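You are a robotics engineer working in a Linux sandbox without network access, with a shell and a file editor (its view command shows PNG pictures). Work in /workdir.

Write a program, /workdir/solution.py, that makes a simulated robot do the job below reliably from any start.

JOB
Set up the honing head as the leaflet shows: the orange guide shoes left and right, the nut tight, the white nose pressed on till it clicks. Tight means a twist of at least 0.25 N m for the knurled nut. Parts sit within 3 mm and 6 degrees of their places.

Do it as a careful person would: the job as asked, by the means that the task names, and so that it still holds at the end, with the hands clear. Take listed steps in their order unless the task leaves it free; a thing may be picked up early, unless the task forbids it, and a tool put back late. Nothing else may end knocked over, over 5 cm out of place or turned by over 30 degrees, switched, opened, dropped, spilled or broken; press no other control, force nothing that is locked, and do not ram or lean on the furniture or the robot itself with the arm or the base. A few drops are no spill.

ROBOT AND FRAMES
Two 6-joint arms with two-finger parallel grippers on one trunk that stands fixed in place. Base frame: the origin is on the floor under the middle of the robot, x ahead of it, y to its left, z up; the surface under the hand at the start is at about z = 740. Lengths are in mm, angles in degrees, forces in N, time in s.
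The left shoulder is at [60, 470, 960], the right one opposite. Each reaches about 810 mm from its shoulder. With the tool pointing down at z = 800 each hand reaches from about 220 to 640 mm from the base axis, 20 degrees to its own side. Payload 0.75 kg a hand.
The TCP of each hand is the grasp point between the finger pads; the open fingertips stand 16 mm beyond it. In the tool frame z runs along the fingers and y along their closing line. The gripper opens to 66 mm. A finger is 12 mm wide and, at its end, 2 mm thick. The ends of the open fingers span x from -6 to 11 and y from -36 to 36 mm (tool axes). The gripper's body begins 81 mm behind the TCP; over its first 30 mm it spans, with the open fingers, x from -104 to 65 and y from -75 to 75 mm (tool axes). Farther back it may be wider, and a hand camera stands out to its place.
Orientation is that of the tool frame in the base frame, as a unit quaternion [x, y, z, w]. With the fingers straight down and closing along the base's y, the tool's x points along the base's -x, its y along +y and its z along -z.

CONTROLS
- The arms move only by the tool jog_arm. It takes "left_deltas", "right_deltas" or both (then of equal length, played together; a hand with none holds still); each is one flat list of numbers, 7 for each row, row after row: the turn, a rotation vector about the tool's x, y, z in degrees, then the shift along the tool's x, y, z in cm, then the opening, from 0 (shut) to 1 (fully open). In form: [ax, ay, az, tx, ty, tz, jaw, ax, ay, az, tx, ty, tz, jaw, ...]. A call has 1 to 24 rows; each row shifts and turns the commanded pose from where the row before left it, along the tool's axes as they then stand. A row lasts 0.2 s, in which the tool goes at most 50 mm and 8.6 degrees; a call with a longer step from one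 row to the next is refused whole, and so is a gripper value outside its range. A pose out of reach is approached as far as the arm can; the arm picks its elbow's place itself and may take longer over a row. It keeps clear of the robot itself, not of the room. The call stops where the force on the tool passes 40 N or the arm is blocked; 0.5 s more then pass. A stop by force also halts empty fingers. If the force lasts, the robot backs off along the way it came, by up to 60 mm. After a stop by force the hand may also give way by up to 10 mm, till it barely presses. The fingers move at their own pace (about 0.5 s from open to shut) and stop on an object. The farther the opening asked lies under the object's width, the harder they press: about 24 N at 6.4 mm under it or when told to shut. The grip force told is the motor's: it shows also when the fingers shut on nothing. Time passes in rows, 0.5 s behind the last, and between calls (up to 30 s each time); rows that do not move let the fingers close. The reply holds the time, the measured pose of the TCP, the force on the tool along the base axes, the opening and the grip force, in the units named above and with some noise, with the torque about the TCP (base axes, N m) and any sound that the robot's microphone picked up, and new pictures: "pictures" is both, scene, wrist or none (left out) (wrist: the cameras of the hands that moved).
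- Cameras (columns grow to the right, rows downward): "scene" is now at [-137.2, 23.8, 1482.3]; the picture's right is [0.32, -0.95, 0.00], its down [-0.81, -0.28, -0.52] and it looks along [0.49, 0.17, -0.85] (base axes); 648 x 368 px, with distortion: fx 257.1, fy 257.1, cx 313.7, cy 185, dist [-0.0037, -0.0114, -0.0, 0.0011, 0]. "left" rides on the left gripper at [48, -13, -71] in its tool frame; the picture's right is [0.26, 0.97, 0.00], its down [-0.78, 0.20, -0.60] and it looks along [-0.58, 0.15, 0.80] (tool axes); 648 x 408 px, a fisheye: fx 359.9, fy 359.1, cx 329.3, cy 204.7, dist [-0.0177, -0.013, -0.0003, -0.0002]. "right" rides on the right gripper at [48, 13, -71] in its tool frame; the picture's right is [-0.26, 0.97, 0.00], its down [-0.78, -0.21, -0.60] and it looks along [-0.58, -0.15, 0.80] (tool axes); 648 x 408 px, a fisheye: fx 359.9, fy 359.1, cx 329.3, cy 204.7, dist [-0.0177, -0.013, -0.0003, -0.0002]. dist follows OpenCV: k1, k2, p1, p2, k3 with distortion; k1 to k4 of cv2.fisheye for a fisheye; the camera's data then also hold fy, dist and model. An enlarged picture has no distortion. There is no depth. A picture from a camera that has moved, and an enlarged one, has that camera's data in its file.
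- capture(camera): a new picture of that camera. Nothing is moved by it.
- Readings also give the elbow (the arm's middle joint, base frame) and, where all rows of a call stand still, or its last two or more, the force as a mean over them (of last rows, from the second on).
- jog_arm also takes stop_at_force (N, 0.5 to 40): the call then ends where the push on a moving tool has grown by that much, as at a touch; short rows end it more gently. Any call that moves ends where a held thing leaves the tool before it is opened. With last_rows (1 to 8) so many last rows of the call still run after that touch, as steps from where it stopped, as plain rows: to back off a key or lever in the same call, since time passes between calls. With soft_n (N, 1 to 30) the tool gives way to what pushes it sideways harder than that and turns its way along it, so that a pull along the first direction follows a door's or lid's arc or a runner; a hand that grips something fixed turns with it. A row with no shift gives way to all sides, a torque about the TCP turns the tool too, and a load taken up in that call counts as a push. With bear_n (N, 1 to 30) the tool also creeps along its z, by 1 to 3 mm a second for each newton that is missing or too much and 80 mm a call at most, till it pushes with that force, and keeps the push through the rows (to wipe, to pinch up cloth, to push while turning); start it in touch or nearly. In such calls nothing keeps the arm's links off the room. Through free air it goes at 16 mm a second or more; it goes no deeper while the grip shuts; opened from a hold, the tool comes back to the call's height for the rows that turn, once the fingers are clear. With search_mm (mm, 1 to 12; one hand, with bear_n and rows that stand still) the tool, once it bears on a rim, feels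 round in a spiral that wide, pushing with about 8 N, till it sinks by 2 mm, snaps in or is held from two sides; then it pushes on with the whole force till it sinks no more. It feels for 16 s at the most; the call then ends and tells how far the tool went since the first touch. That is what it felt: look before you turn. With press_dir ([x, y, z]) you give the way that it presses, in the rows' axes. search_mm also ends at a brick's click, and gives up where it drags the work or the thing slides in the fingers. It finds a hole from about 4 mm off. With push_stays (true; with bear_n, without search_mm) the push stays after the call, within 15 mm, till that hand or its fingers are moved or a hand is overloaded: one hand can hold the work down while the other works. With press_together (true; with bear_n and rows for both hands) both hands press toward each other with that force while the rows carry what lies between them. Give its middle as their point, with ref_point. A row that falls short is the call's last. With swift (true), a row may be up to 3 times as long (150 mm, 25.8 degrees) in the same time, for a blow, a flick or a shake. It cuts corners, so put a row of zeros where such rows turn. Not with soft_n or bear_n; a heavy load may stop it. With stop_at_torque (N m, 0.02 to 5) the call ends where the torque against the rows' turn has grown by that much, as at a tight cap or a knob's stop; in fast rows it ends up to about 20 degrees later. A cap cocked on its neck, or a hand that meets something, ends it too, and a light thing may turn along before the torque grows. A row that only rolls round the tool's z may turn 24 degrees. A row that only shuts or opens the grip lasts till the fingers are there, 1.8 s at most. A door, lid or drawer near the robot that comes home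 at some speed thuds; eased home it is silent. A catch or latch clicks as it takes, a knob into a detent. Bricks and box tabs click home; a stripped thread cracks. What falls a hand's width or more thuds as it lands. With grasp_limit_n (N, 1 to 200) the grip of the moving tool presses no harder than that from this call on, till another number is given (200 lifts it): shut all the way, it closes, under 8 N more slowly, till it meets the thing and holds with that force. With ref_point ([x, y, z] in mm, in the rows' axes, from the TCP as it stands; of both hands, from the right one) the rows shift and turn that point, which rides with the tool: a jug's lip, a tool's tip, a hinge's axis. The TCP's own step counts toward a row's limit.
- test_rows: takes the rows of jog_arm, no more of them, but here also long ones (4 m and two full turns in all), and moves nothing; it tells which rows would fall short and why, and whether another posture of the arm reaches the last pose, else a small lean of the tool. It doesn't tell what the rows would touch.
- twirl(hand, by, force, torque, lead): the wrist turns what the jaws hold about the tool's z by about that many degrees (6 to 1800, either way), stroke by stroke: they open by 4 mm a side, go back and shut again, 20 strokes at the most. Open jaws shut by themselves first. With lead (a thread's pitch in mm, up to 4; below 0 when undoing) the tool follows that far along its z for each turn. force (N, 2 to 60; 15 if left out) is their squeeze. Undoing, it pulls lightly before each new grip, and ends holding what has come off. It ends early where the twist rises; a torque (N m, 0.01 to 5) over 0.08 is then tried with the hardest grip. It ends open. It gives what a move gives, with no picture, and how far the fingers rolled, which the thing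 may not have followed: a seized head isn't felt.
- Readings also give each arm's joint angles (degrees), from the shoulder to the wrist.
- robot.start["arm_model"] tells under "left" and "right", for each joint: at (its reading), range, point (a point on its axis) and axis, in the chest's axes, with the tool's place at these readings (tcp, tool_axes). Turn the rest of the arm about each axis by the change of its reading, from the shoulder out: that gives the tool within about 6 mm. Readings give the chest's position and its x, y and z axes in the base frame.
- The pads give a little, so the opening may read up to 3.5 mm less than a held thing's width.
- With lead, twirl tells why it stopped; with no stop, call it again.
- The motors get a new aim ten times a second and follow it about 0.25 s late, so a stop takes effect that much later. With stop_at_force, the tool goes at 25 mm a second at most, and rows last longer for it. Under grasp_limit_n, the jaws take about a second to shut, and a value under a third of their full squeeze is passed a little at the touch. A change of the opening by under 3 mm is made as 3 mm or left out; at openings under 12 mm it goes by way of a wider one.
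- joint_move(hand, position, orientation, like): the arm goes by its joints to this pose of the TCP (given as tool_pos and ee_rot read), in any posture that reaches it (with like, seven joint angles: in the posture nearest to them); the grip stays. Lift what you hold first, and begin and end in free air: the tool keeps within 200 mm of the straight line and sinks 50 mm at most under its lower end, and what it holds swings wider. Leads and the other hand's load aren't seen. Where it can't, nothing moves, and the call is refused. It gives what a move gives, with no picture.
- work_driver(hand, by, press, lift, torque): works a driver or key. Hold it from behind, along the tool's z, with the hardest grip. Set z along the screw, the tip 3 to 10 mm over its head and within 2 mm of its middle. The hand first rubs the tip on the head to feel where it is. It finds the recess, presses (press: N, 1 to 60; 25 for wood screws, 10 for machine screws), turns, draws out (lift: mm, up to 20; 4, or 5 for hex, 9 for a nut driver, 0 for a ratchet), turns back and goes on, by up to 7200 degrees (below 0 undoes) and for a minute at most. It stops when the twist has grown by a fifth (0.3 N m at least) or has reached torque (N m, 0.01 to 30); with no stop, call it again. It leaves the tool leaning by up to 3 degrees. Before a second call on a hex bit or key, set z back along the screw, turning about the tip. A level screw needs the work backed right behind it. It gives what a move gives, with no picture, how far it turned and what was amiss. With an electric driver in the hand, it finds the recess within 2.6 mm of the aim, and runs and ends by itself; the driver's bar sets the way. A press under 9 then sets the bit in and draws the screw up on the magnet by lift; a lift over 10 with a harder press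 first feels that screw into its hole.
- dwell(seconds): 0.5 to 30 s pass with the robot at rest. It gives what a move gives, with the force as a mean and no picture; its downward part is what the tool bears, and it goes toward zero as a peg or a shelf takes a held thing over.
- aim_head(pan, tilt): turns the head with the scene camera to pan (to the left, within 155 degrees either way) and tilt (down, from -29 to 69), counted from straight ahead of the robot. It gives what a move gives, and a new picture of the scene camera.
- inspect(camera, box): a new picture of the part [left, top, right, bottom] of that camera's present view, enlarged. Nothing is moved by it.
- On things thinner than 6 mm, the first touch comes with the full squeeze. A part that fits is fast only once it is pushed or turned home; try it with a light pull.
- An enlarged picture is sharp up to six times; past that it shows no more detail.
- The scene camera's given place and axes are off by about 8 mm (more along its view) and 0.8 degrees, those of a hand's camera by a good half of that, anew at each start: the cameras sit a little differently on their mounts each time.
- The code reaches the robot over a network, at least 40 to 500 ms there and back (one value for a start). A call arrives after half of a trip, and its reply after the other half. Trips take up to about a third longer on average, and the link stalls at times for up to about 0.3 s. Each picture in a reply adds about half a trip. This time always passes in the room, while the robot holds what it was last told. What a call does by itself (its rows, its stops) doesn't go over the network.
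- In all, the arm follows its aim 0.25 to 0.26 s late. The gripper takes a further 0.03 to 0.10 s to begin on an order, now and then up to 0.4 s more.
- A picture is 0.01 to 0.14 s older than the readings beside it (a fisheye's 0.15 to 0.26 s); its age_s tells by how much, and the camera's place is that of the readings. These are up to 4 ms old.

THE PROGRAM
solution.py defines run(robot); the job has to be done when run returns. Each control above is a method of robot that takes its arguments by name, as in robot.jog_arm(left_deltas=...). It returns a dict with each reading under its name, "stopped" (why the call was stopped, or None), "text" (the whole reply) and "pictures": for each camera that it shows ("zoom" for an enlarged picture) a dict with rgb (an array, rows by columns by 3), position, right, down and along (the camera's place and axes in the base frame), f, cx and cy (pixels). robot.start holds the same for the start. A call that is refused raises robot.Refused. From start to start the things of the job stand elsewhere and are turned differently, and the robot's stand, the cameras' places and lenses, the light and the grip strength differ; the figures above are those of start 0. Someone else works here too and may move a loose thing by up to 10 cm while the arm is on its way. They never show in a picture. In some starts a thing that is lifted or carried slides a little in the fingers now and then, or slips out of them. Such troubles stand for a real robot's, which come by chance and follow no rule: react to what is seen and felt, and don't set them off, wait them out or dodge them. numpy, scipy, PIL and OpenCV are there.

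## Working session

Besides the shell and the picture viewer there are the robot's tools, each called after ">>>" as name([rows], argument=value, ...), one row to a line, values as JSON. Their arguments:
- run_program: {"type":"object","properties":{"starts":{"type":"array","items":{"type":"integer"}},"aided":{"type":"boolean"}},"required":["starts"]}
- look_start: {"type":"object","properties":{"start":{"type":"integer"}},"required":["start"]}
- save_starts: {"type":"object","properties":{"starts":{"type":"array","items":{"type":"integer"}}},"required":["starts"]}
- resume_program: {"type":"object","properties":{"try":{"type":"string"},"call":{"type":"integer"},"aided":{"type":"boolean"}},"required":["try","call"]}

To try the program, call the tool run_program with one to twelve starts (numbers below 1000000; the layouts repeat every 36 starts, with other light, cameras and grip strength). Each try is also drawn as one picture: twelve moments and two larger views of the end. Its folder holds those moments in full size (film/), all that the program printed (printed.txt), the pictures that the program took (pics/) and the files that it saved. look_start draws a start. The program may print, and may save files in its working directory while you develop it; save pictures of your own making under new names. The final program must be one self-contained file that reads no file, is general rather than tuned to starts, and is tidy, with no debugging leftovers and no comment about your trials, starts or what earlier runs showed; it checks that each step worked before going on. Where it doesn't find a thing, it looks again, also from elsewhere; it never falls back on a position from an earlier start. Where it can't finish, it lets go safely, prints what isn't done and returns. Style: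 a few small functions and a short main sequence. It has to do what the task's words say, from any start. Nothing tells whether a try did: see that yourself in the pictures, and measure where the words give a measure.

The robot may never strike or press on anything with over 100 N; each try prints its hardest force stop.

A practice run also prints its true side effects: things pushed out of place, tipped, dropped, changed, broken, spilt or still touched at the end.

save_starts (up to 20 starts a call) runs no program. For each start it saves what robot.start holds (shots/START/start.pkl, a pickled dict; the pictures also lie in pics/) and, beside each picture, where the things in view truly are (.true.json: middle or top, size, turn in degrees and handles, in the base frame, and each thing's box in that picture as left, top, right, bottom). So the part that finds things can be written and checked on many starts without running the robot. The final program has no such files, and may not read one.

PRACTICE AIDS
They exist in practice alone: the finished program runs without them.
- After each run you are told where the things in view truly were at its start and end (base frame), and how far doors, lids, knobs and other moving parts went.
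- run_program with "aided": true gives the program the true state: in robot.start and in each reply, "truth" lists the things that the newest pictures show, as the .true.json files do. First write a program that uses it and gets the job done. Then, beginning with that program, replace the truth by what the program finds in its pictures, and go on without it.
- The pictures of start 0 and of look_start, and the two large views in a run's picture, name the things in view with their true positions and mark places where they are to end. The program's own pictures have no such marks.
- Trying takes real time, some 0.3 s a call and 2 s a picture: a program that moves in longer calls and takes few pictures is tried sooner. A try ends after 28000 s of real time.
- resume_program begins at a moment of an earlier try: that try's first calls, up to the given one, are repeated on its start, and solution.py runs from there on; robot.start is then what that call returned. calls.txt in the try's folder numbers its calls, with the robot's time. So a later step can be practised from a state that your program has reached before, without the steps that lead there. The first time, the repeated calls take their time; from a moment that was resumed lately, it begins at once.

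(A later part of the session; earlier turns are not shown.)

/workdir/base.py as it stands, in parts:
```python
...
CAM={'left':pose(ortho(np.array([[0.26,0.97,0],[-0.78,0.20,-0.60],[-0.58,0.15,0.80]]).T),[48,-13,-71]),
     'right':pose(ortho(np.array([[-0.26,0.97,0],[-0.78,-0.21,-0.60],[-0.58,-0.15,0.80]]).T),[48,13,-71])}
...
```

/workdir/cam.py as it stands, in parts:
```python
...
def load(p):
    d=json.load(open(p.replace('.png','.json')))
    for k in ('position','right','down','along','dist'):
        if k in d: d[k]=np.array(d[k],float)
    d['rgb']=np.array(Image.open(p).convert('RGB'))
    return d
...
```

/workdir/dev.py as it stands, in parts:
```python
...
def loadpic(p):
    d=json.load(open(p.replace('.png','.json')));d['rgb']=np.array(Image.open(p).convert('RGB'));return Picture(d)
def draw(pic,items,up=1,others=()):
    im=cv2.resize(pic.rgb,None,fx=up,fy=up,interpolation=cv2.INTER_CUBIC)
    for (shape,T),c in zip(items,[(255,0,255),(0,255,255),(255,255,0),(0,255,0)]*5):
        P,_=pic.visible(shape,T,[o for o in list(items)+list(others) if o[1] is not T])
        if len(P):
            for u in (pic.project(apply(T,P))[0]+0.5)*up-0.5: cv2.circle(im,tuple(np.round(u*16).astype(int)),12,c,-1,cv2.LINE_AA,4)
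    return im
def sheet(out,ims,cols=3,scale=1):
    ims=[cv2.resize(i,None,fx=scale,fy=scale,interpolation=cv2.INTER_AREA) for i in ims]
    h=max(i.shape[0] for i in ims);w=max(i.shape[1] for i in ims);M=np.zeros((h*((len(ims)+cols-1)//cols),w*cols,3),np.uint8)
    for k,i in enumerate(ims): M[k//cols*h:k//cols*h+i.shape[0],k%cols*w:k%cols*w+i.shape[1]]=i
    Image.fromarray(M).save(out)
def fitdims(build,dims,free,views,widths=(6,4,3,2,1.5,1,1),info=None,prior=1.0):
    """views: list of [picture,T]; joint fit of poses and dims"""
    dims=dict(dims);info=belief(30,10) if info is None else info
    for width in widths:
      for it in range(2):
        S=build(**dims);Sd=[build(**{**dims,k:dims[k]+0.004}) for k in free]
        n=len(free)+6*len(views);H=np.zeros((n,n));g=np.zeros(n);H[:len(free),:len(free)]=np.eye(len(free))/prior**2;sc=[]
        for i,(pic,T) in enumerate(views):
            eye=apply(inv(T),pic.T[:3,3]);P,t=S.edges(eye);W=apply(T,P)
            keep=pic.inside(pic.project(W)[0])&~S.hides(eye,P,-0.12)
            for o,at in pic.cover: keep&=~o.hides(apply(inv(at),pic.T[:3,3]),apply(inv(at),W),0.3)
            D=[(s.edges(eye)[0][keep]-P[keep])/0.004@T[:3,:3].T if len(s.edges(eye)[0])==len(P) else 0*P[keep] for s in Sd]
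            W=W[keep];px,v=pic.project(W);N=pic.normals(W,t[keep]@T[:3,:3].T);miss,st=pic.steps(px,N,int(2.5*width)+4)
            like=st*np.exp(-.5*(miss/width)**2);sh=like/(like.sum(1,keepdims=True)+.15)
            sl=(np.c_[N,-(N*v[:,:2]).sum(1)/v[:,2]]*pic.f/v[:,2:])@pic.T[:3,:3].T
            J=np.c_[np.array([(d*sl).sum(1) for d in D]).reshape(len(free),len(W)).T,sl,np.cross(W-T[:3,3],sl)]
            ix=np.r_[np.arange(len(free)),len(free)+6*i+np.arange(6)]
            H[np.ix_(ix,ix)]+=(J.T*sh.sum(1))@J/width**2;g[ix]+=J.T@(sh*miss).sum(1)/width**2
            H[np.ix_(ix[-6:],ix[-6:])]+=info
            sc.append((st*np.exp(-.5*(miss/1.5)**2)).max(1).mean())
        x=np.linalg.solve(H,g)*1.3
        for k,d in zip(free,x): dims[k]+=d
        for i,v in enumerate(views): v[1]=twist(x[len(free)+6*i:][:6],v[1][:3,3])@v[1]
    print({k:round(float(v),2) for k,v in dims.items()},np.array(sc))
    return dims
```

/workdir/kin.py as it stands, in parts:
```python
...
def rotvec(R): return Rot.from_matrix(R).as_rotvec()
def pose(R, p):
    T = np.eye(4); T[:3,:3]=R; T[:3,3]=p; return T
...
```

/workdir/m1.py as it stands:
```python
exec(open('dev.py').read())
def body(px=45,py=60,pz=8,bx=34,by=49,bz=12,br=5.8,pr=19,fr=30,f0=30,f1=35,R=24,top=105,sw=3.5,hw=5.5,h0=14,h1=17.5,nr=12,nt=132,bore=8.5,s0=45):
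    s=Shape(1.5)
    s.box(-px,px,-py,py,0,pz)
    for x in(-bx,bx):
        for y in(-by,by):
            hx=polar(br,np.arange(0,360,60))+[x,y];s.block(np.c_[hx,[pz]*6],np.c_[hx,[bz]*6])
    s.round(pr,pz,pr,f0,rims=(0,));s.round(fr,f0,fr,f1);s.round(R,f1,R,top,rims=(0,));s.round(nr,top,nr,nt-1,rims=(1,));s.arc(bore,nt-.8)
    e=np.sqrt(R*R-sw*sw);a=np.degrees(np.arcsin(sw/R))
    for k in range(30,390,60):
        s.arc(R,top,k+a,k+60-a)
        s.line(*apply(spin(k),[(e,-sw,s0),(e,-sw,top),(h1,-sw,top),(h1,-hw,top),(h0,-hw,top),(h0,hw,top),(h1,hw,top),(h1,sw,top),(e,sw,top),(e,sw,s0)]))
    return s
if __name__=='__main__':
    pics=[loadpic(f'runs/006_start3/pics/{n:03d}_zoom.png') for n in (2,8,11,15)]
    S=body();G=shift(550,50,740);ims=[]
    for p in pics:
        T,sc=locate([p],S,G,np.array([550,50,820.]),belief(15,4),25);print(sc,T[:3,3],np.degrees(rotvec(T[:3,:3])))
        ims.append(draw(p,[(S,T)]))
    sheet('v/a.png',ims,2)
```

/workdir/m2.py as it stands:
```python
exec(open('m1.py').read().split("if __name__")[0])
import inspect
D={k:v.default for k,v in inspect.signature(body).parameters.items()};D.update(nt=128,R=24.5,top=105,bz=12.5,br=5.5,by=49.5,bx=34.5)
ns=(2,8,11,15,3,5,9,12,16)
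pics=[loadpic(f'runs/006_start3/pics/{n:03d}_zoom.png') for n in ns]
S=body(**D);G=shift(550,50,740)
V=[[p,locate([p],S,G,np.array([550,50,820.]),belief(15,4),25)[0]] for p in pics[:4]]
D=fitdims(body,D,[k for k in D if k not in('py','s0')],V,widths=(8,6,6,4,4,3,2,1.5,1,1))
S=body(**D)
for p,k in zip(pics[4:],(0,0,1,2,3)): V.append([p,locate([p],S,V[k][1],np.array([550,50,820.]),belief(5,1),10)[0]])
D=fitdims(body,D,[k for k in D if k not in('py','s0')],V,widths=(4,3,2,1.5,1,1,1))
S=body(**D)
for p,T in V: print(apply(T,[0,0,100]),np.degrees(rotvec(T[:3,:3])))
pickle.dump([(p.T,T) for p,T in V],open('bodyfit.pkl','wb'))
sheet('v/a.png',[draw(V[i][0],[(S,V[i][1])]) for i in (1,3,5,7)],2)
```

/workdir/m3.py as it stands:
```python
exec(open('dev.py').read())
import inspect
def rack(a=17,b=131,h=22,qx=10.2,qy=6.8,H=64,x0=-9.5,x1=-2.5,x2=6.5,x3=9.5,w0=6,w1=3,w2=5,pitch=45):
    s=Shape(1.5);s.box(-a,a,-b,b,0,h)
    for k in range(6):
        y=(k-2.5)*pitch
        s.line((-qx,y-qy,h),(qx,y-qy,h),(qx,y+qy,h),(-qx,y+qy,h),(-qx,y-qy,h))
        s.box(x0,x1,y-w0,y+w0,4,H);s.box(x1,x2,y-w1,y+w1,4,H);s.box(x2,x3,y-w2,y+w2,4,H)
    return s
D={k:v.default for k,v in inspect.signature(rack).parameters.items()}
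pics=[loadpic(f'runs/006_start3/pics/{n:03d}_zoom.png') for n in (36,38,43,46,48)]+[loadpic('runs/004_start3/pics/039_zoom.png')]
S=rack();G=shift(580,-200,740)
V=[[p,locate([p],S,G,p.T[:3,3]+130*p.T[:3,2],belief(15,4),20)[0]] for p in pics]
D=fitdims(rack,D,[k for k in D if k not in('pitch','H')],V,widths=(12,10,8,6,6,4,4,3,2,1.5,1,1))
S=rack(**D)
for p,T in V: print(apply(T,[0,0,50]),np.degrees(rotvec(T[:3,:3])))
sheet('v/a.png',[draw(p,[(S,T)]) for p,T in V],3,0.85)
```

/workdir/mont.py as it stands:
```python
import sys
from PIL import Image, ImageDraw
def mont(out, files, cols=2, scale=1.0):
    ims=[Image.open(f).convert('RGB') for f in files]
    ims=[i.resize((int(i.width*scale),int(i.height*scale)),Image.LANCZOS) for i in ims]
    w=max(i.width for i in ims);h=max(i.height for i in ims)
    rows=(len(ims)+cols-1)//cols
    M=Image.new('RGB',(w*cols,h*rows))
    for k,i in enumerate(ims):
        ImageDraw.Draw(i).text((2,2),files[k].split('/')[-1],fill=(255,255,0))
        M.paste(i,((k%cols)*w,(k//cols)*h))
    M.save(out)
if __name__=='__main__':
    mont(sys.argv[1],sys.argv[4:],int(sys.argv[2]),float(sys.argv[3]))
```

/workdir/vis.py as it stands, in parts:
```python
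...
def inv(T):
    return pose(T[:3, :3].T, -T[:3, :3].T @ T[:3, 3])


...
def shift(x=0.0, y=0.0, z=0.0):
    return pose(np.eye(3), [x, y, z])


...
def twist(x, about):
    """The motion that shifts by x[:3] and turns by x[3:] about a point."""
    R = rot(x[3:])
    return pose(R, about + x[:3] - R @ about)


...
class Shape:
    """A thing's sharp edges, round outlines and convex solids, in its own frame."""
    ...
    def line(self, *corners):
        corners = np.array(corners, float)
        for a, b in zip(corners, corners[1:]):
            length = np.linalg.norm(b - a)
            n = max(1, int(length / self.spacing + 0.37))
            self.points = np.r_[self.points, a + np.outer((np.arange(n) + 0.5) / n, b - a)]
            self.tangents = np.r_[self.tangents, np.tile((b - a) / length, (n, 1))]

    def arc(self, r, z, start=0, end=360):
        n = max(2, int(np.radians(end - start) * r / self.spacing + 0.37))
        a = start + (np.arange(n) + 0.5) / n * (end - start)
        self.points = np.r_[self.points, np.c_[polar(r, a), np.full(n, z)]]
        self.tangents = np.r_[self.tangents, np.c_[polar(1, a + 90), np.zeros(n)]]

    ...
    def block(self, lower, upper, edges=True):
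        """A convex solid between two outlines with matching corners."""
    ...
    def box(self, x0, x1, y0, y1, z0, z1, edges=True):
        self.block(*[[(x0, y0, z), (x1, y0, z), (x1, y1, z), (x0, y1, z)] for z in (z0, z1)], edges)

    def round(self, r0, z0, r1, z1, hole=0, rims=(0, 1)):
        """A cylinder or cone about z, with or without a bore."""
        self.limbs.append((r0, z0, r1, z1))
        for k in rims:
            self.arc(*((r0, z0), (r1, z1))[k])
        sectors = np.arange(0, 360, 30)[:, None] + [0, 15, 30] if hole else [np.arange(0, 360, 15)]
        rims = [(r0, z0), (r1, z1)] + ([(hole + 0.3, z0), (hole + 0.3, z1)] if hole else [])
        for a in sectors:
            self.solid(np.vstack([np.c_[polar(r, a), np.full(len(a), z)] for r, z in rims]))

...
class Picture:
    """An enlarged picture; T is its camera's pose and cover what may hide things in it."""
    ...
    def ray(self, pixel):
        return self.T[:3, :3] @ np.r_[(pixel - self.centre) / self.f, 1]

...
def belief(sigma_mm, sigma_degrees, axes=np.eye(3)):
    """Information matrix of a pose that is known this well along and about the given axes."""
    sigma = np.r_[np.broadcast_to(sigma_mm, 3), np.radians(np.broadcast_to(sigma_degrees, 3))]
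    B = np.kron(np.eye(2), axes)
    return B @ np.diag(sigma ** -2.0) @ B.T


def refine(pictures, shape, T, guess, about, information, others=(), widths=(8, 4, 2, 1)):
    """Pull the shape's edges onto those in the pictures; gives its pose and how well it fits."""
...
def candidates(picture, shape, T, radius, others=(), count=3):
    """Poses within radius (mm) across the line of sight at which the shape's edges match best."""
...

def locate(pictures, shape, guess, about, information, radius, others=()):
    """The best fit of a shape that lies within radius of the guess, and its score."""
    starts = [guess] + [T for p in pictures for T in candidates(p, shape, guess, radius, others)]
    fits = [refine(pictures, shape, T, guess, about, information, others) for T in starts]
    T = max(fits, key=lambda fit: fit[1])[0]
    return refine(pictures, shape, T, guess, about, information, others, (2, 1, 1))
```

View /workdir/v/a.png

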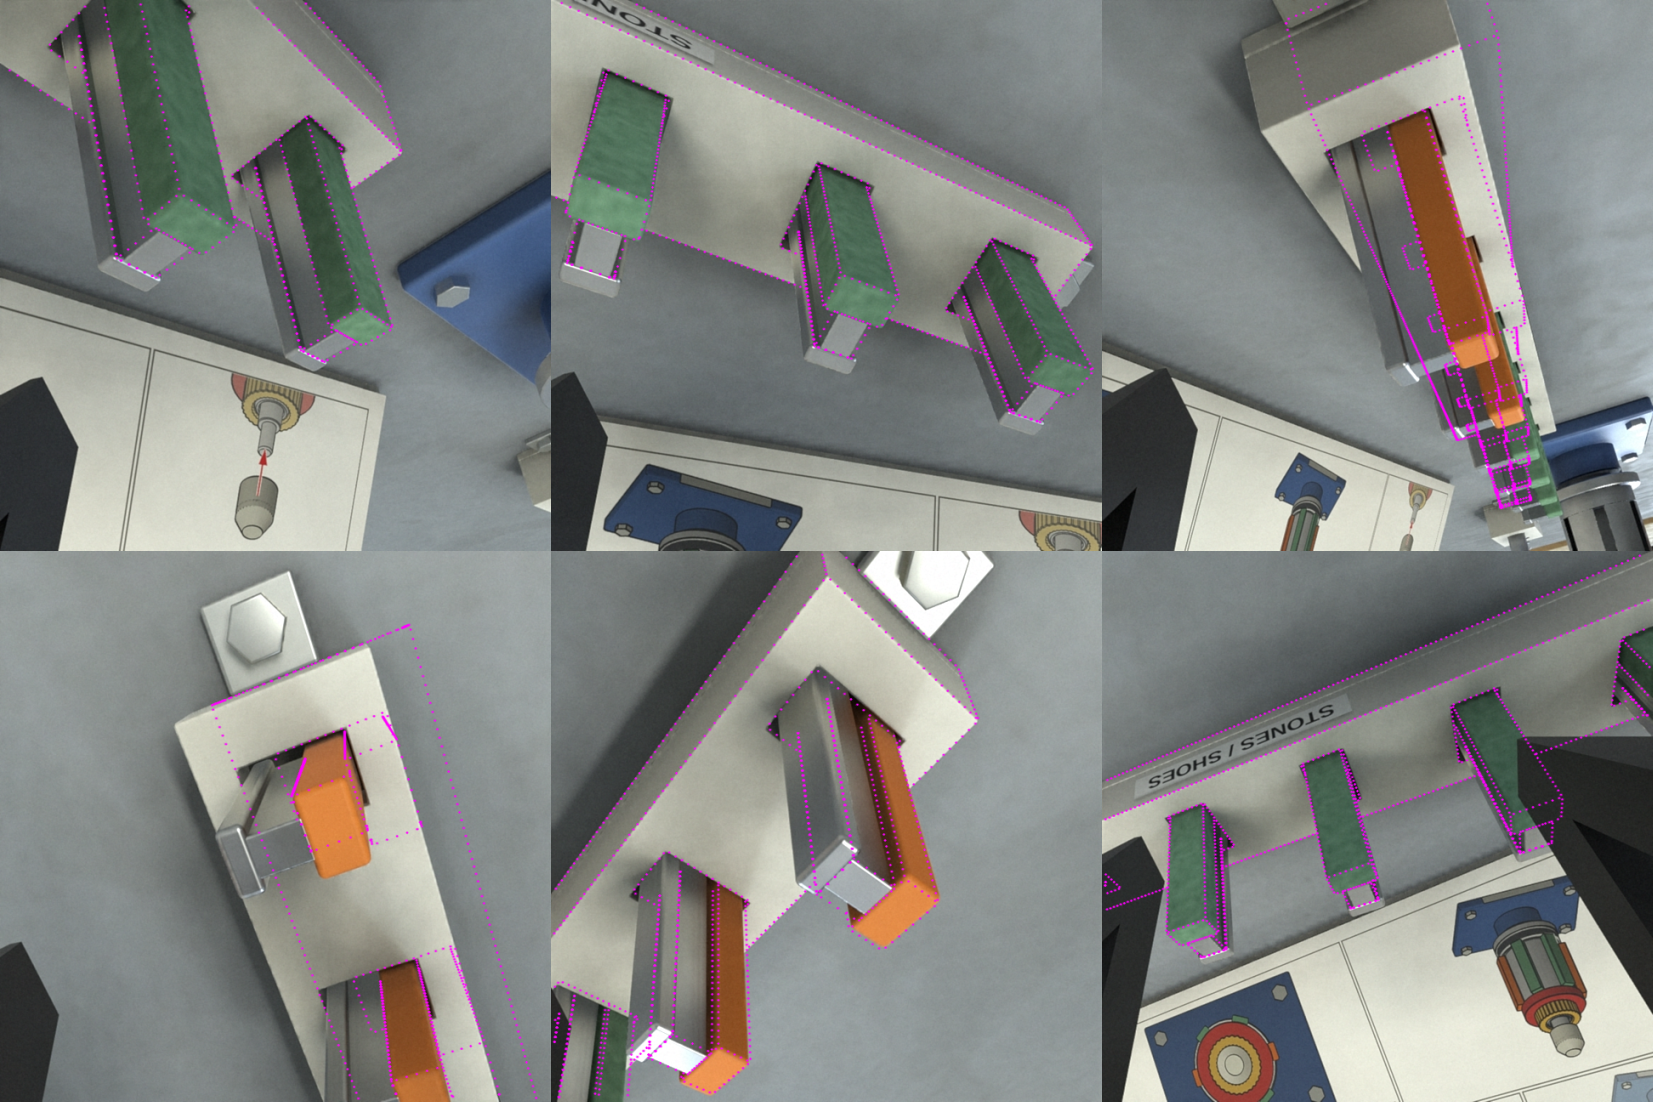

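```bash
cd /workdir; python3 - <<'E'
s=open('vis.py').read()
s=s[:s.index('def locate')]+'''def locate(pictures, shape, guess, about, information, radius, others=(), turns=(0,)):
    """The best fit of a shape that lies within radius of the guess, and its score."""
    starts = [guess]
    for picture in pictures:
        sight = about - picture.T[:3, 3]
        for turn in turns:
            x = np.r_[0, 0, 0, np.radians(turn) * sight / np.linalg.norm(sight)]
            starts += candidates(picture, shape, twist(x, about) @ guess, radius, others, 2)
    fits = [refine(pictures, shape, T, guess, about, information, others, (5, 2.5)) for T in starts]
    fits.sort(key=lambda fit: -fit[1])
    fits = [refine(pictures, shape, T, guess, about, information, others, (3, 1.5, 1)) for T, _ in fits[:2]]
    return max(fits, key=lambda fit: fit[1])
'''
open('vis.py','w').write(s)
s=open('m3.py').read()
s=s.replace("a=17,b=131,h=22,qx=10.2,qy=6.8,H=64,x0=-9.5,x1=-2.5,x2=6.5,x3=9.5,w0=6,w1=3,w2=5","a=18,b=130.3,h=20,qx=10.5,qy=6.6,H=64,x0=-9.6,x1=-2.6,x2=6.2,x3=9.3,w0=5.9,w1=3,w2=4.8").replace("belief(15,4),20)","belief(15,4),20,turns=(-4,0,4))").replace("(12,10,8,6,6,4,4,3,2,1.5,1,1)","(3,2,2,1.5,1,1)")
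open('m3.py','w').write(s)
s=open('m2.py').read()
s=s.replace("D.update(nt=128,R=24.5,top=105,bz=12.5,br=5.5,by=49.5,bx=34.5)","D.update({'px': 44.13, 'py': 60.0, 'pz': 9.53, 'bx': 33.93, 'by': 49.01, 'bz': 14.09, 'br': 5.66, 'pr': 21.54, 'fr': 30.66, 'f0': 34.5, 'f1': 39.99, 'R': 24.5, 'top': 111.15, 'sw': 3.43, 'hw': 5.41, 'h0': 13.41, 'h1': 18.54, 'nr': 11.61, 'nt': 134.6, 'bore': 8.6, 's0': 52.0})").replace("(8,6,6,4,4,3,2,1.5,1,1)","(3,2,2,1.5,1,1)").replace("(4,3,2,1.5,1,1,1)","(2,1.5,1,1,1)").replace("v/a.png","v/b.png").replace("for i in (1,3,5,7)],2)","for i in (3,5,7)],3,0.85)")
open('m2.py','w').write(s)
E
python3 m3.py; python3 m2.py
```

```text
{'a': 17.91, 'b': 129.95, 'h': 20.03, 'qx': 10.41, 'qy': 6.94, 'H': 64.0, 'x0': -9.32, 'x1': -2.12, 'x2': 5.51, 'x3': 9.5, 'w0': 5.76, 'w1': 2.93, 'w2': 4.48, 'pitch': 45.0} [0.52 0.79 0.33 0.81 0.8  0.72]
[ 576.2  -201.99  788.48] [-1.84 -3.02  3.12]
[ 578.43 -201.79  792.37] [-2.06 -1.06  5.41]
[ 562.83 -199.73  783.26] [-0.79 -2.87  1.05]
[ 565.63 -206.96  792.05] [-1.31  0.68  5.42]
[ 573.79 -208.59  790.82] [ 0.21 -0.34  5.08]
[ 579.83 -193.26  789.17] [-3.23 -0.89  5.3 ]
{'px': 44.09, 'py': 60.0, 'pz': 9.55, 'bx': 33.93, 'by': 49.0, 'bz': 14.12, 'br': 5.66, 'pr': 21.5, 'fr': 30.75, 'f0': 33.95, 'f1': 40.04, 'R': 24.5, 'top': 111.07, 'sw': 3.43, 'hw': 5.37, 'h0': 13.58, 'h1': 18.58, 'nr': 11.65, 'nt': 133.64, 'bore': 8.38, 's0': 52.0} [0.81 0.8  0.79 0.8 ]
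{'px': 44.08, 'py': 60.0, 'pz': 9.55, 'bx': 33.92, 'by': 49.0, 'bz': 14.14, 'br': 5.66, 'pr': 21.49, 'fr': 30.67, 'f0': 33.91, 'f1': 40.06, 'R': 24.5, 'top': 111.2, 'sw': 3.43, 'hw': 5.43, 'h0': 13.42, 'h1': 18.55, 'nr': 11.67, 'nt': 133.7, 'bore': 8.34, 's0': 52.0} [0.81 0.79 0.78 0.79 0.75 0.78 0.74 0.69 0.7 ]
[549.29  53.9  836.68] [ 1.27  1.38 -1.62]
[546.13  49.68 836.46] [ 0.4   1.01 -2.48]
[555.58  54.9  837.91] [ 1.98  0.42 -0.68]
[553.21  49.78 833.77] [ 1.65  0.61 -1.59]
[548.65  54.27 837.68] [ 1.48  1.82 -1.69]
[551.58  52.81 838.26] [ 1.45  1.56 -1.69]
[545.83  50.64 836.62] [ 0.56  1.2  -2.49]
[554.07  54.84 838.46] [ 2.03  0.58 -0.49]
[551.78  50.64 833.5 ] [ 2.17  1.9  -1.76]
```

View /workdir/v/b.png

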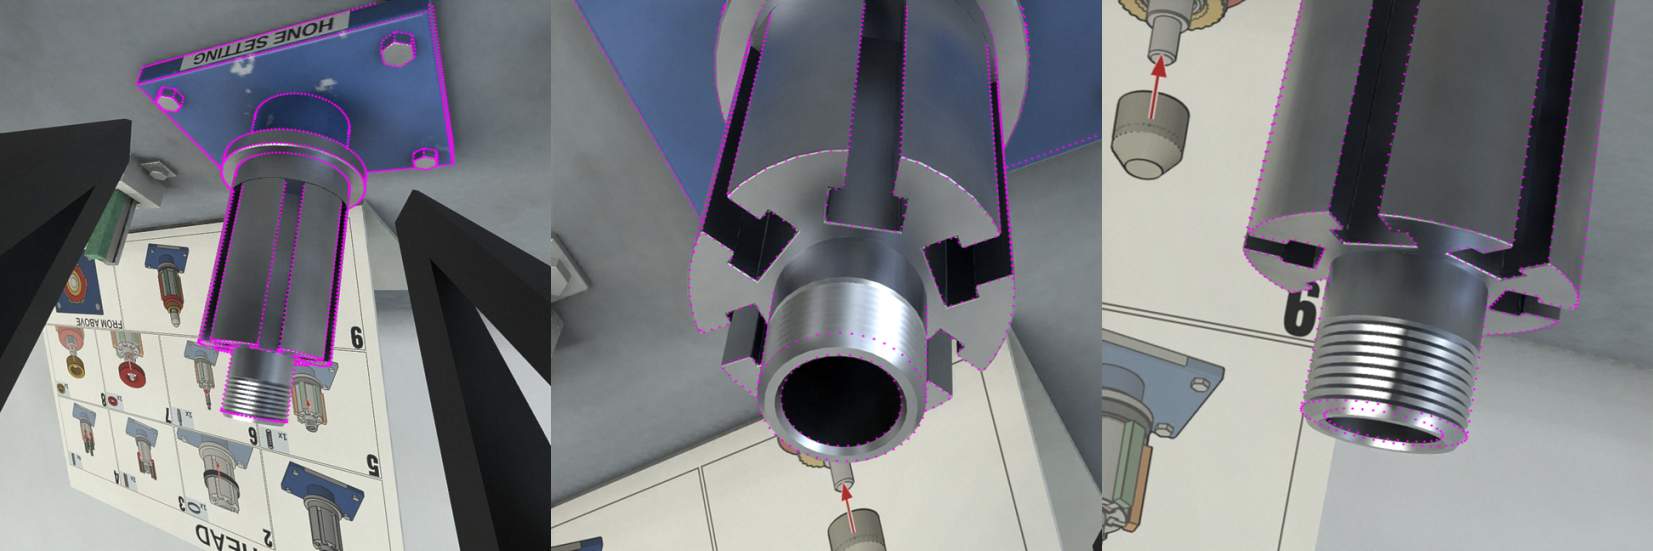

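```bash
cd /workdir; cat > m4.py <<'E'
exec(open('m1.py').read().split("if __name__")[0])
exec(open('m3.py').read().split("D={k")[0])
B=body(**{'px': 44.08, 'py': 60.0, 'pz': 9.55, 'bx': 33.92, 'by': 49.0, 'bz': 14.14, 'br': 5.66, 'pr': 21.49, 'fr': 30.67, 'f0': 33.91, 'f1': 40.06, 'R': 24.5, 'top': 111.2, 'sw': 3.43, 'hw': 5.43, 'h0': 13.42, 'h1': 18.55, 'nr': 11.67, 'nt': 133.7, 'bore': 8.34, 's0': 52.0})
R=rack(**{'a': 17.91, 'b': 129.95, 'h': 20.03, 'qx': 10.41, 'qy': 6.94, 'H': 64.0, 'x0': -9.32, 'x1': -2.12, 'x2': 5.51, 'x3': 9.5, 'w0': 5.76, 'w1': 2.93, 'w2': 4.48, 'pitch': 45.0})
for n,S,G in ((6,B,shift(550,50,740)),(7,R,shift(580,-200,740))):
    p=loadpic(f'runs/003_start1/pics/{n:03d}_zoom.png')
    T,sc=locate([p],S,G,G[:3,3],belief(50,2),25)
    T,sc=refine([p],S,T,T,T[:3,3],belief(500,20),widths=(2,1,1,1))
    print(sc,T[:3,3],np.degrees(rotvec(T[:3,:3])),np.linalg.norm(T[:3,3]-p.T[:3,3]),np.linalg.norm(G[:3,3]-p.T[:3,3]))
E
python3 m4.py
```

```text
0.8492275992319784 [540.86  57.79 740.32] [0.32 0.01 0.43] 1010.5568232671072 1016.3633356236342
0.8568778112627042 [ 574.91 -191.89  736.57] [ 0.23 -0.22  0.35] 1052.365962489917 1054.7390340743061
```

```bash
cd /workdir; python3 - <<'E'
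import json,glob,collections
S=collections.defaultdict(set)
for f in glob.glob('shots/*/pics/*.true.json'):
    for t in json.load(open(f))['things']: S[t['name']].add((tuple(t['size']),tuple(t['foot_top_z'])))
for k,v in S.items(): print(k,v)
E
cat > m5.py <<'E'
exec(open('dev.py').read())
import inspect
def ring(R=29.75,r=25,H=10,c=1.2,co=0.01):
    s=Shape(1.0);s.round(R,0,R,H-co,hole=r);s.arc(r+c,H);s.arc(r,H-c);s.arc(r,0.0);return s
def nose(R=13,h=16,r=6.5,H=26):
    s=Shape(1.0);s.round(R,0,R,h);s.round(R,h,r,H,rims=(1,));return s
def feed(a=18,b=40,h=26,r=8.6):
    s=Shape(1.5);s.box(-a,a,-b,b,0,h);return s
def cone(a=18,b=42,h=26,R=7.8,z1=48,r=5,H=66,dy=22.3,dx=0):
    s=Shape(1.0);s.round(R,4,R,z1);s.round(r,z1,r,H);s.box(-a+dx,a+dx,dy-b,dy+b,0,h);return s
ims=[]
for ns,b,over,G,fix in (((24,),ring,{},shift(546,192,740),('R','co')),((26,),ring,dict(R=29,r=12.4,c=1.5,co=0.6),shift(423,218,740),('R','co')),((29,),ring,dict(R=19.6,r=12,H=13,c=1.2,co=.5),shift(418,13,740),('R','co')),((32,),nose,{},shift(420,-183,740),('R',)),((19,22),cone,{},shift(620,217.5,740),('H',))):
    D={k:v.default for k,v in inspect.signature(b).parameters.items()};D.update(over);S=b(**D)
    pics=[loadpic(f'runs/006_start3/pics/{n:03d}_zoom.png') for n in ns]
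    V=[[p,locate([p],S,G,G[:3,3],belief(15,3),20,turns=(-3,0,3))[0]] for p in pics]
    D=fitdims(b,D,[k for k in D if k not in fix],V,widths=(8,6,4,3,2,1.5,1,1) if b!=ring else (4,3,2,1.5,1,1))
    for p,T in V: print('   ',T[:3,3],np.degrees(rotvec(T[:3,:3])));ims.append(draw(p,[(b(**D),T)]))
sheet('v/a.png',ims,3,0.85)
E
python3 m5.py
```

```text
lower keeper ring {((60.0, 59.0, 10.0), (740.0, 750.0))}
honing stone {((19.0, 12.0, 60.0), (744.0, 804.0))}
guide shoe {((19.0, 12.0, 60.0), (744.0, 804.0))}
return spring {((15.0, 15.0, 46.0), (744.0, 790.0))}
feed cone {((16.0, 16.0, 62.0), (744.0, 806.0))}
upper keeper ring {((58.0, 58.0, 10.0), (740.0, 750.0))}
knurled nut {((40.0, 40.0, 13.0), (740.0, 753.0))}
pilot nose {((26.0, 26.0, 26.0), (740.0, 766.0))}
leaflet {((420.0, 193.0, 265.0), (740.0, 1005.0))}
{'R': 29.75, 'r': 25.0, 'H': 8.34, 'c': 1.2, 'co': 0.01} [0.7]
    [546.34 194.54 741.81] [0.68 1.91 0.  ]
{'R': 29.0, 'r': 12.35, 'H': 9.23, 'c': 1.43, 'co': 0.6} [0.84]
    [425.21 222.32 738.88] [ 1.36  1.4  -0.  ]
{'R': 19.6, 'r': 11.97, 'H': 11.91, 'c': 1.15, 'co': 0.5} [0.59]
    [422.34  18.32 739.64] [ 1.38  0.45 -0.17]
{'R': 13.0, 'h': 17.4, 'r': 6.99, 'H': 25.39} [0.89]
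    [ 416.37 -180.45  741.54] [-3.53 -0.49  0.08]
{'a': 21.29, 'b': 48.34, 'h': 28.22, 'R': 8.57, 'z1': 49.89, 'r': 5.32, 'H': 66.0, 'dy': 23.79, 'dx': -0.48} [0.77 0.87]
    [632.27 216.32 731.13] [ 1.51  1.17 -1.52]
    [624.6  217.86 728.77] [ 0.72  1.18 -1.67]
```

View /workdir/v/a.png

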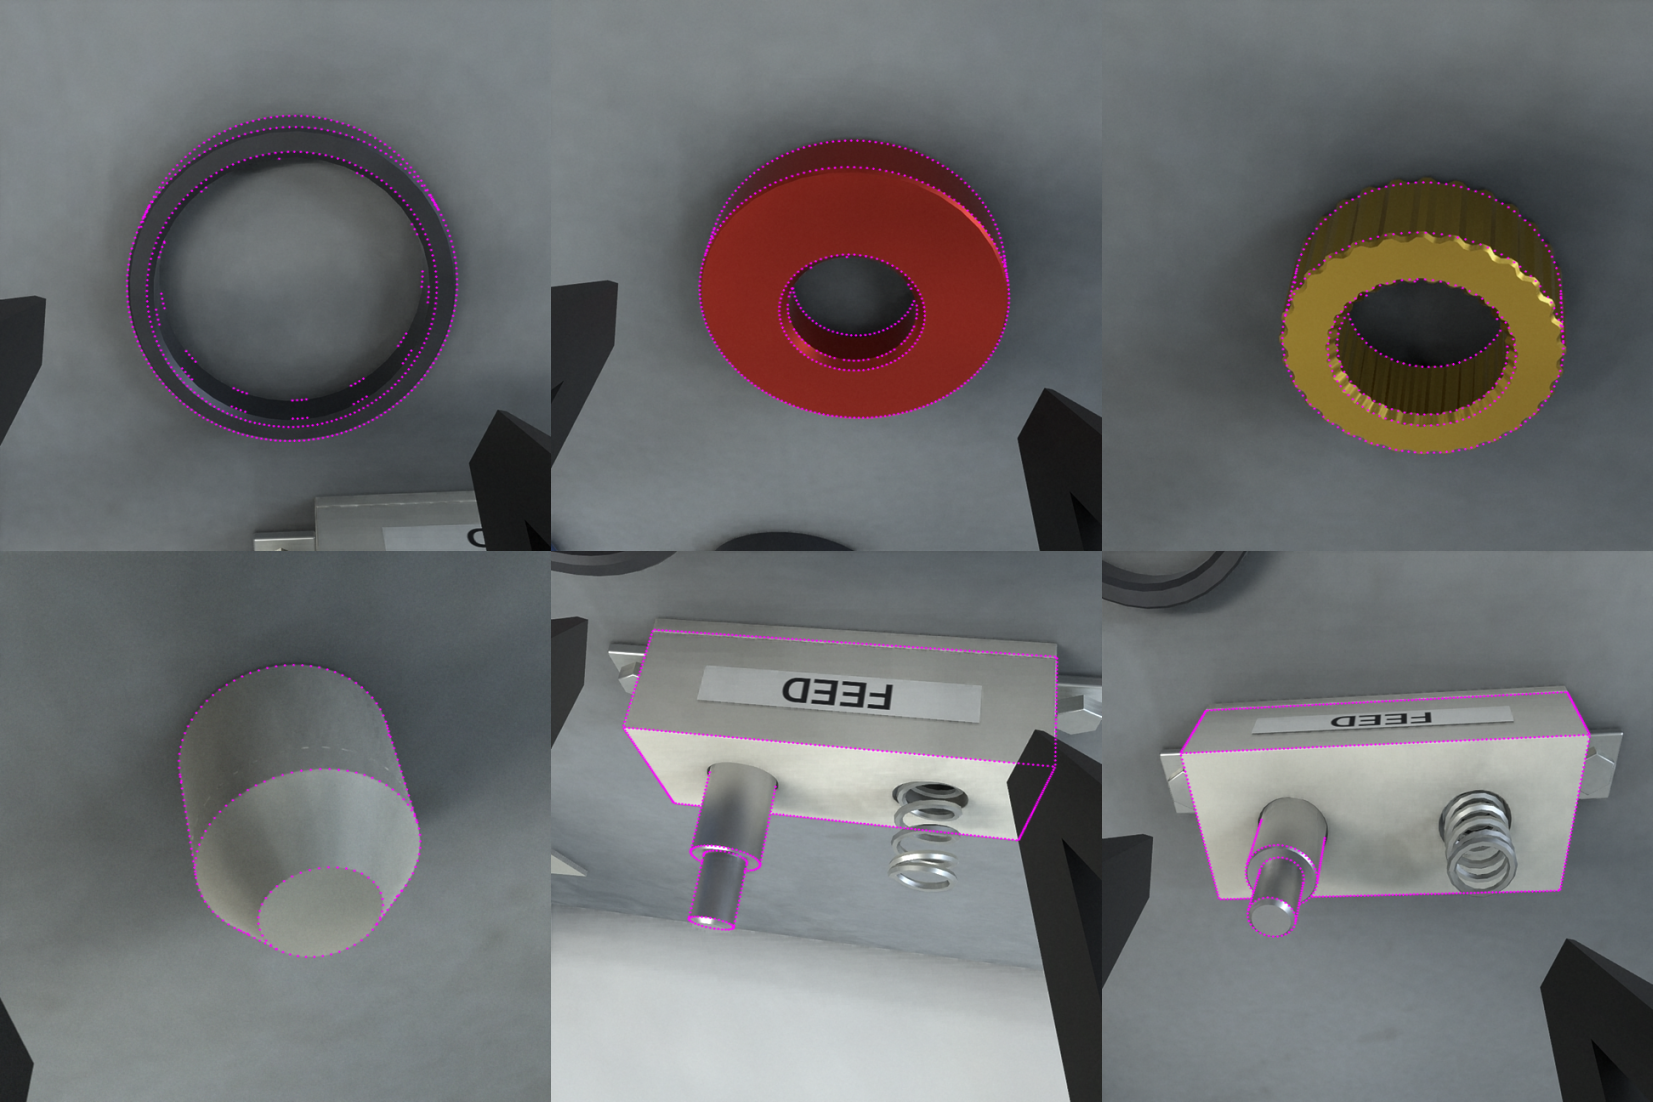

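```bash
cd /workdir; sed -i 's|(\[(hole + 0.3, z0), (hole + 0.3, z1)\] if hole|([(1.04 * hole, z0), (1.04 * hole, z1)] if hole|' vis.py
python3 - <<'E'
s=open('dev.py').read()
s=s.replace("        S=build(**dims);Sd=[build(**{**dims,k:dims[k]+0.004}) for k in free]\n","").replace("        for i,(pic,T) in enumerate(views):\n","        for i,(pic,T) in enumerate(views):\n            kw=getattr(pic,'kw',{})\n            if i==0 or kw: S=build(**{**dims,**kw});Sd=[build(**{**dims,**kw,k:dims[k]+0.004}) for k in free]\n")
open('dev.py','w').write(s)
E
cat > m6.py <<'E'
exec(open('dev.py').read());exec(open('base.py').read())
import inspect
for s in (0,1,2):
  st=pickle.load(open(f'shots/{s}/start.pkl','rb'))
  for side in ('left','right'):
    T=pose(Rot.from_quat(st[side+'_ee_rot']).as_matrix(),st[side+'_tool_pos']);C=inv(T)@Picture(st['pictures'][side]).T
    print(side,C[:3,3],np.degrees(rotvec(C[:3,:3].T@CAM[side][:3,:3])))
def tri(obs,side):
    A=0;b=0
    for n,w,sg,u in obs:
        p=loadpic(f'runs/009_start3/pics/{n:03d}_zoom.png');p.T=CAM[side]
        d=p.ray(np.array(u)/0.65);d/=np.linalg.norm(d);o=p.T[:3,3]-[0,sg*w/2,0];M=np.eye(3)-np.outer(d,d);A=A+M;b=b+M@o
    return np.linalg.solve(A,b)
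print('L tipA',tri([(5,66,1,(346,165)),(9,40.1,1,(1140-842,153)),(14,17,1,(297,496-421)),(5,66,-1,(80,100)),(9,40.1,-1,(979-842,114)),(14,17,-1,(160,462-421))],'left'))
print('L tipB',tri([(5,66,1,(329,197)),(9,40.1,1,(1125-842,186)),(14,17,1,(271,563-421)),(5,66,-1,(77,139)),(9,40.1,-1,(973-842,151))],'left'))
print('L hole',tri([(5,66,1,(362,229)),(9,40.1,1,(1151-842,217)),(14,17,1,(308,626-421)),(5,66,-1,(45,161)),(9,40.1,-1,(953-842,177))],'left'))
print('R tipA',tri([(7,66,-1,(499-421,143)),(12,40.1,-1,(1394-1263,130)),(16,17,-1,(570-421,447-421)),(7,66,1,(792-421,68)),(12,40.1,1,(1571-1263,85))],'right'))
print('R tipB',tri([(7,66,-1,(517-421,179)),(12,40.1,-1,(1409-1263,166)),(16,17,-1,(595-421,522-421)),(7,66,1,(793-421,112)),(12,40.1,1,(1575-1263,126))],'right'))
print('R hole',tri([(7,66,-1,(483-421,212)),(12,40.1,-1,(1384-1263,198)),(16,17,-1,(561-421,582-421)),(12,40.1,1,(1604-1263,147))],'right'))
E
python3 m6.py; python3 -c "
from PIL import Image
Image.open('runs/009_start3/pics/025_zoom.png').crop((400,100,648,560)).point(lambda v:min(255,int(255*(v/255)**0.5))).resize((496,920)).save('v/x1.png')
Image.open('runs/009_start3/pics/034_zoom.png').crop((290,100,648,560)).point(lambda v:min(255,int(255*(v/255)**0.5))).resize((716,920)).save('v/x2.png')
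"; python3 mont.py v/a.png 2 0.8 v/x1.png v/x2.png
```

```text
left [ 47.65 -12.85 -71.25] [-0.14 -0.03  0.17]
right [ 48.47  13.4  -70.72] [-0.07  0.1   0.21]
left [ 48.42 -12.6  -71.46] [-0.15  0.01  0.23]
right [ 47.56  12.3  -71.05] [-0.13  0.13  0.23]
left [ 47.22 -13.09 -71.59] [-0.04 -0.04  0.24]
right [ 48.78  13.29 -70.61] [-0.01  0.1   0.19]
L tipA [ 6.72  0.14 17.35]
L tipB [-3.41  0.09 17.42]
L hole [ 3.5  -0.49 -5.02]
R tipA [13.91  5.35 13.2 ]
R tipB [ 4.    5.26 13.32]
R hole [10.45  5.83 -9.08]
```

View /workdir/v/a.png

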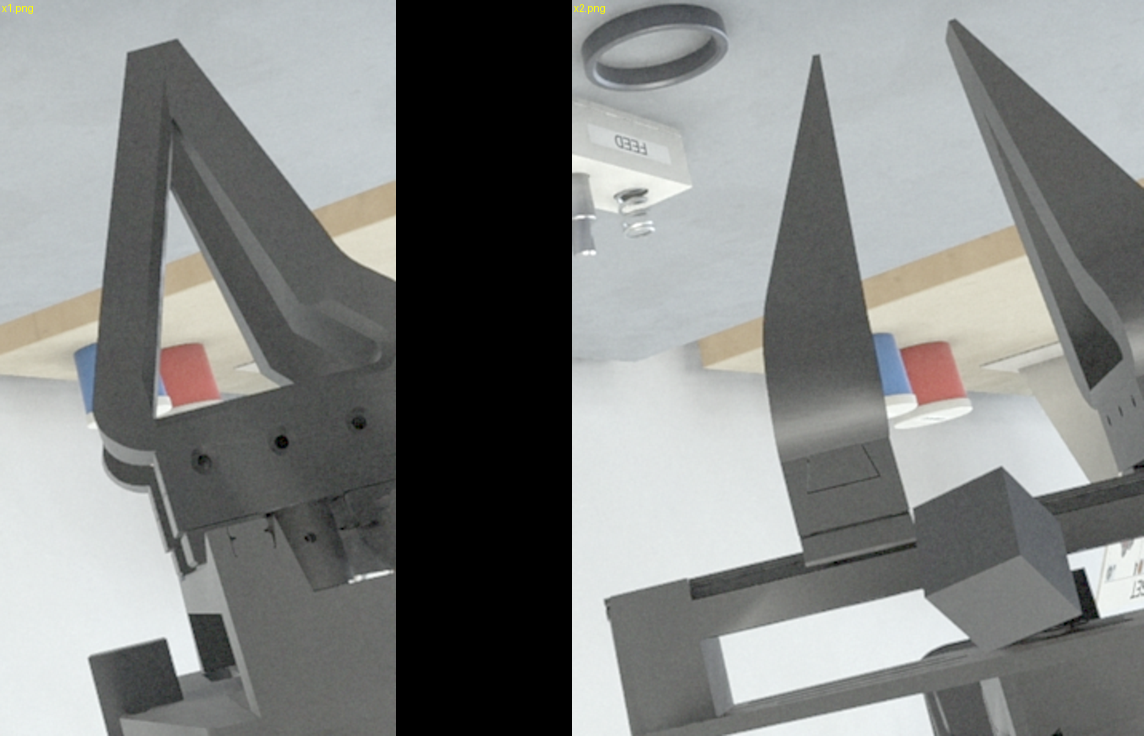

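```bash
cd /workdir; cat > m7.py <<'E'
exec(open('dev.py').read());exec(open('base.py').read())
import inspect
def fingers(t=5,b0=-18,b1=22,tt=1.4,tb=18,wx=1.5,wz=-6,w0=-8,w1=12,gap=0,w=40):
    s=Shape(1.0)
    for k in (-1,1):
        y=k*w/2;Z=-24
        s.block([(-t,y,16),(t,y,16),(t,y+k*tt,16),(-t,y+k*tt,16)],[(b0,y+k*gap,Z),(b1,y+k*gap,Z),(b1,y+k*tb,Z),(b0,y+k*tb,Z)])
        s.line((w0,y+k*gap,Z),(wx,y,wz),(w1,y+k*gap,Z))
    return s
D={k:v.default for k,v in inspect.signature(fingers).parameters.items()};D.update(b0=-14,b1=20,tb=14,w0=-4,w1=8)
V=[]
for n,w,side,o in ((5,66,'left',(1.65,.1,1.4)),(9,40.1,'left',(1.65,.1,1.4)),(14,17,'left',(1.65,.1,1.4)),(7,66,'right',(8.95,5.3,-2.75)),(12,40.1,'right',(8.95,5.3,-2.75)),(16,17,'right',(8.95,5.3,-2.75))):
    p=loadpic(f'runs/009_start3/pics/{n:03d}_zoom.png');p.T=CAM[side];p.kw=dict(w=w);V.append([p,shift(*o)])
D=fitdims(fingers,D,[k for k in D if k not in('w','gap')],V,widths=(20,20,15,15,10,10,8,6,4,3,2,1.5,1,1),info=belief(1,0.02))
for p,T in V: print('   ',T[:3,3],np.degrees(rotvec(T[:3,:3])))
for p,T in V: p.rgb=(255*(p.rgb/255)**.5).astype(np.uint8)
sheet('v/a.png',[draw(p,[(fingers(**{**D,**p.kw}),T)]) for p,T in V],3,0.85)
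E
python3 m7.py
```

```text
{'t': 4.3, 'b0': -11.67, 'b1': 17.78, 'tt': -1.04, 'tb': 5.63, 'wx': 0.98, 'wz': -6.42, 'w0': -2.84, 'w1': 5.58, 'gap': 0.0, 'w': 40.0} [0.36 0.33 0.12 0.47 0.34 0.4 ]
    [ 2.07 -1.15  3.53] [0.12 0.13 0.01]
    [ 4.   -1.07 -0.55] [-0.12 -0.02  0.14]
    [ 7.76 -2.6  -7.77] [-0.18 -0.31  0.03]
    [ 9.56  6.43 -2.45] [ 0.11  0.18 -0.18]
    [11.25  6.43 -6.23] [ 0.12  0.13 -0.16]
    [ 13.65   6.17 -12.23] [ 0.06 -0.09 -0.03]
```

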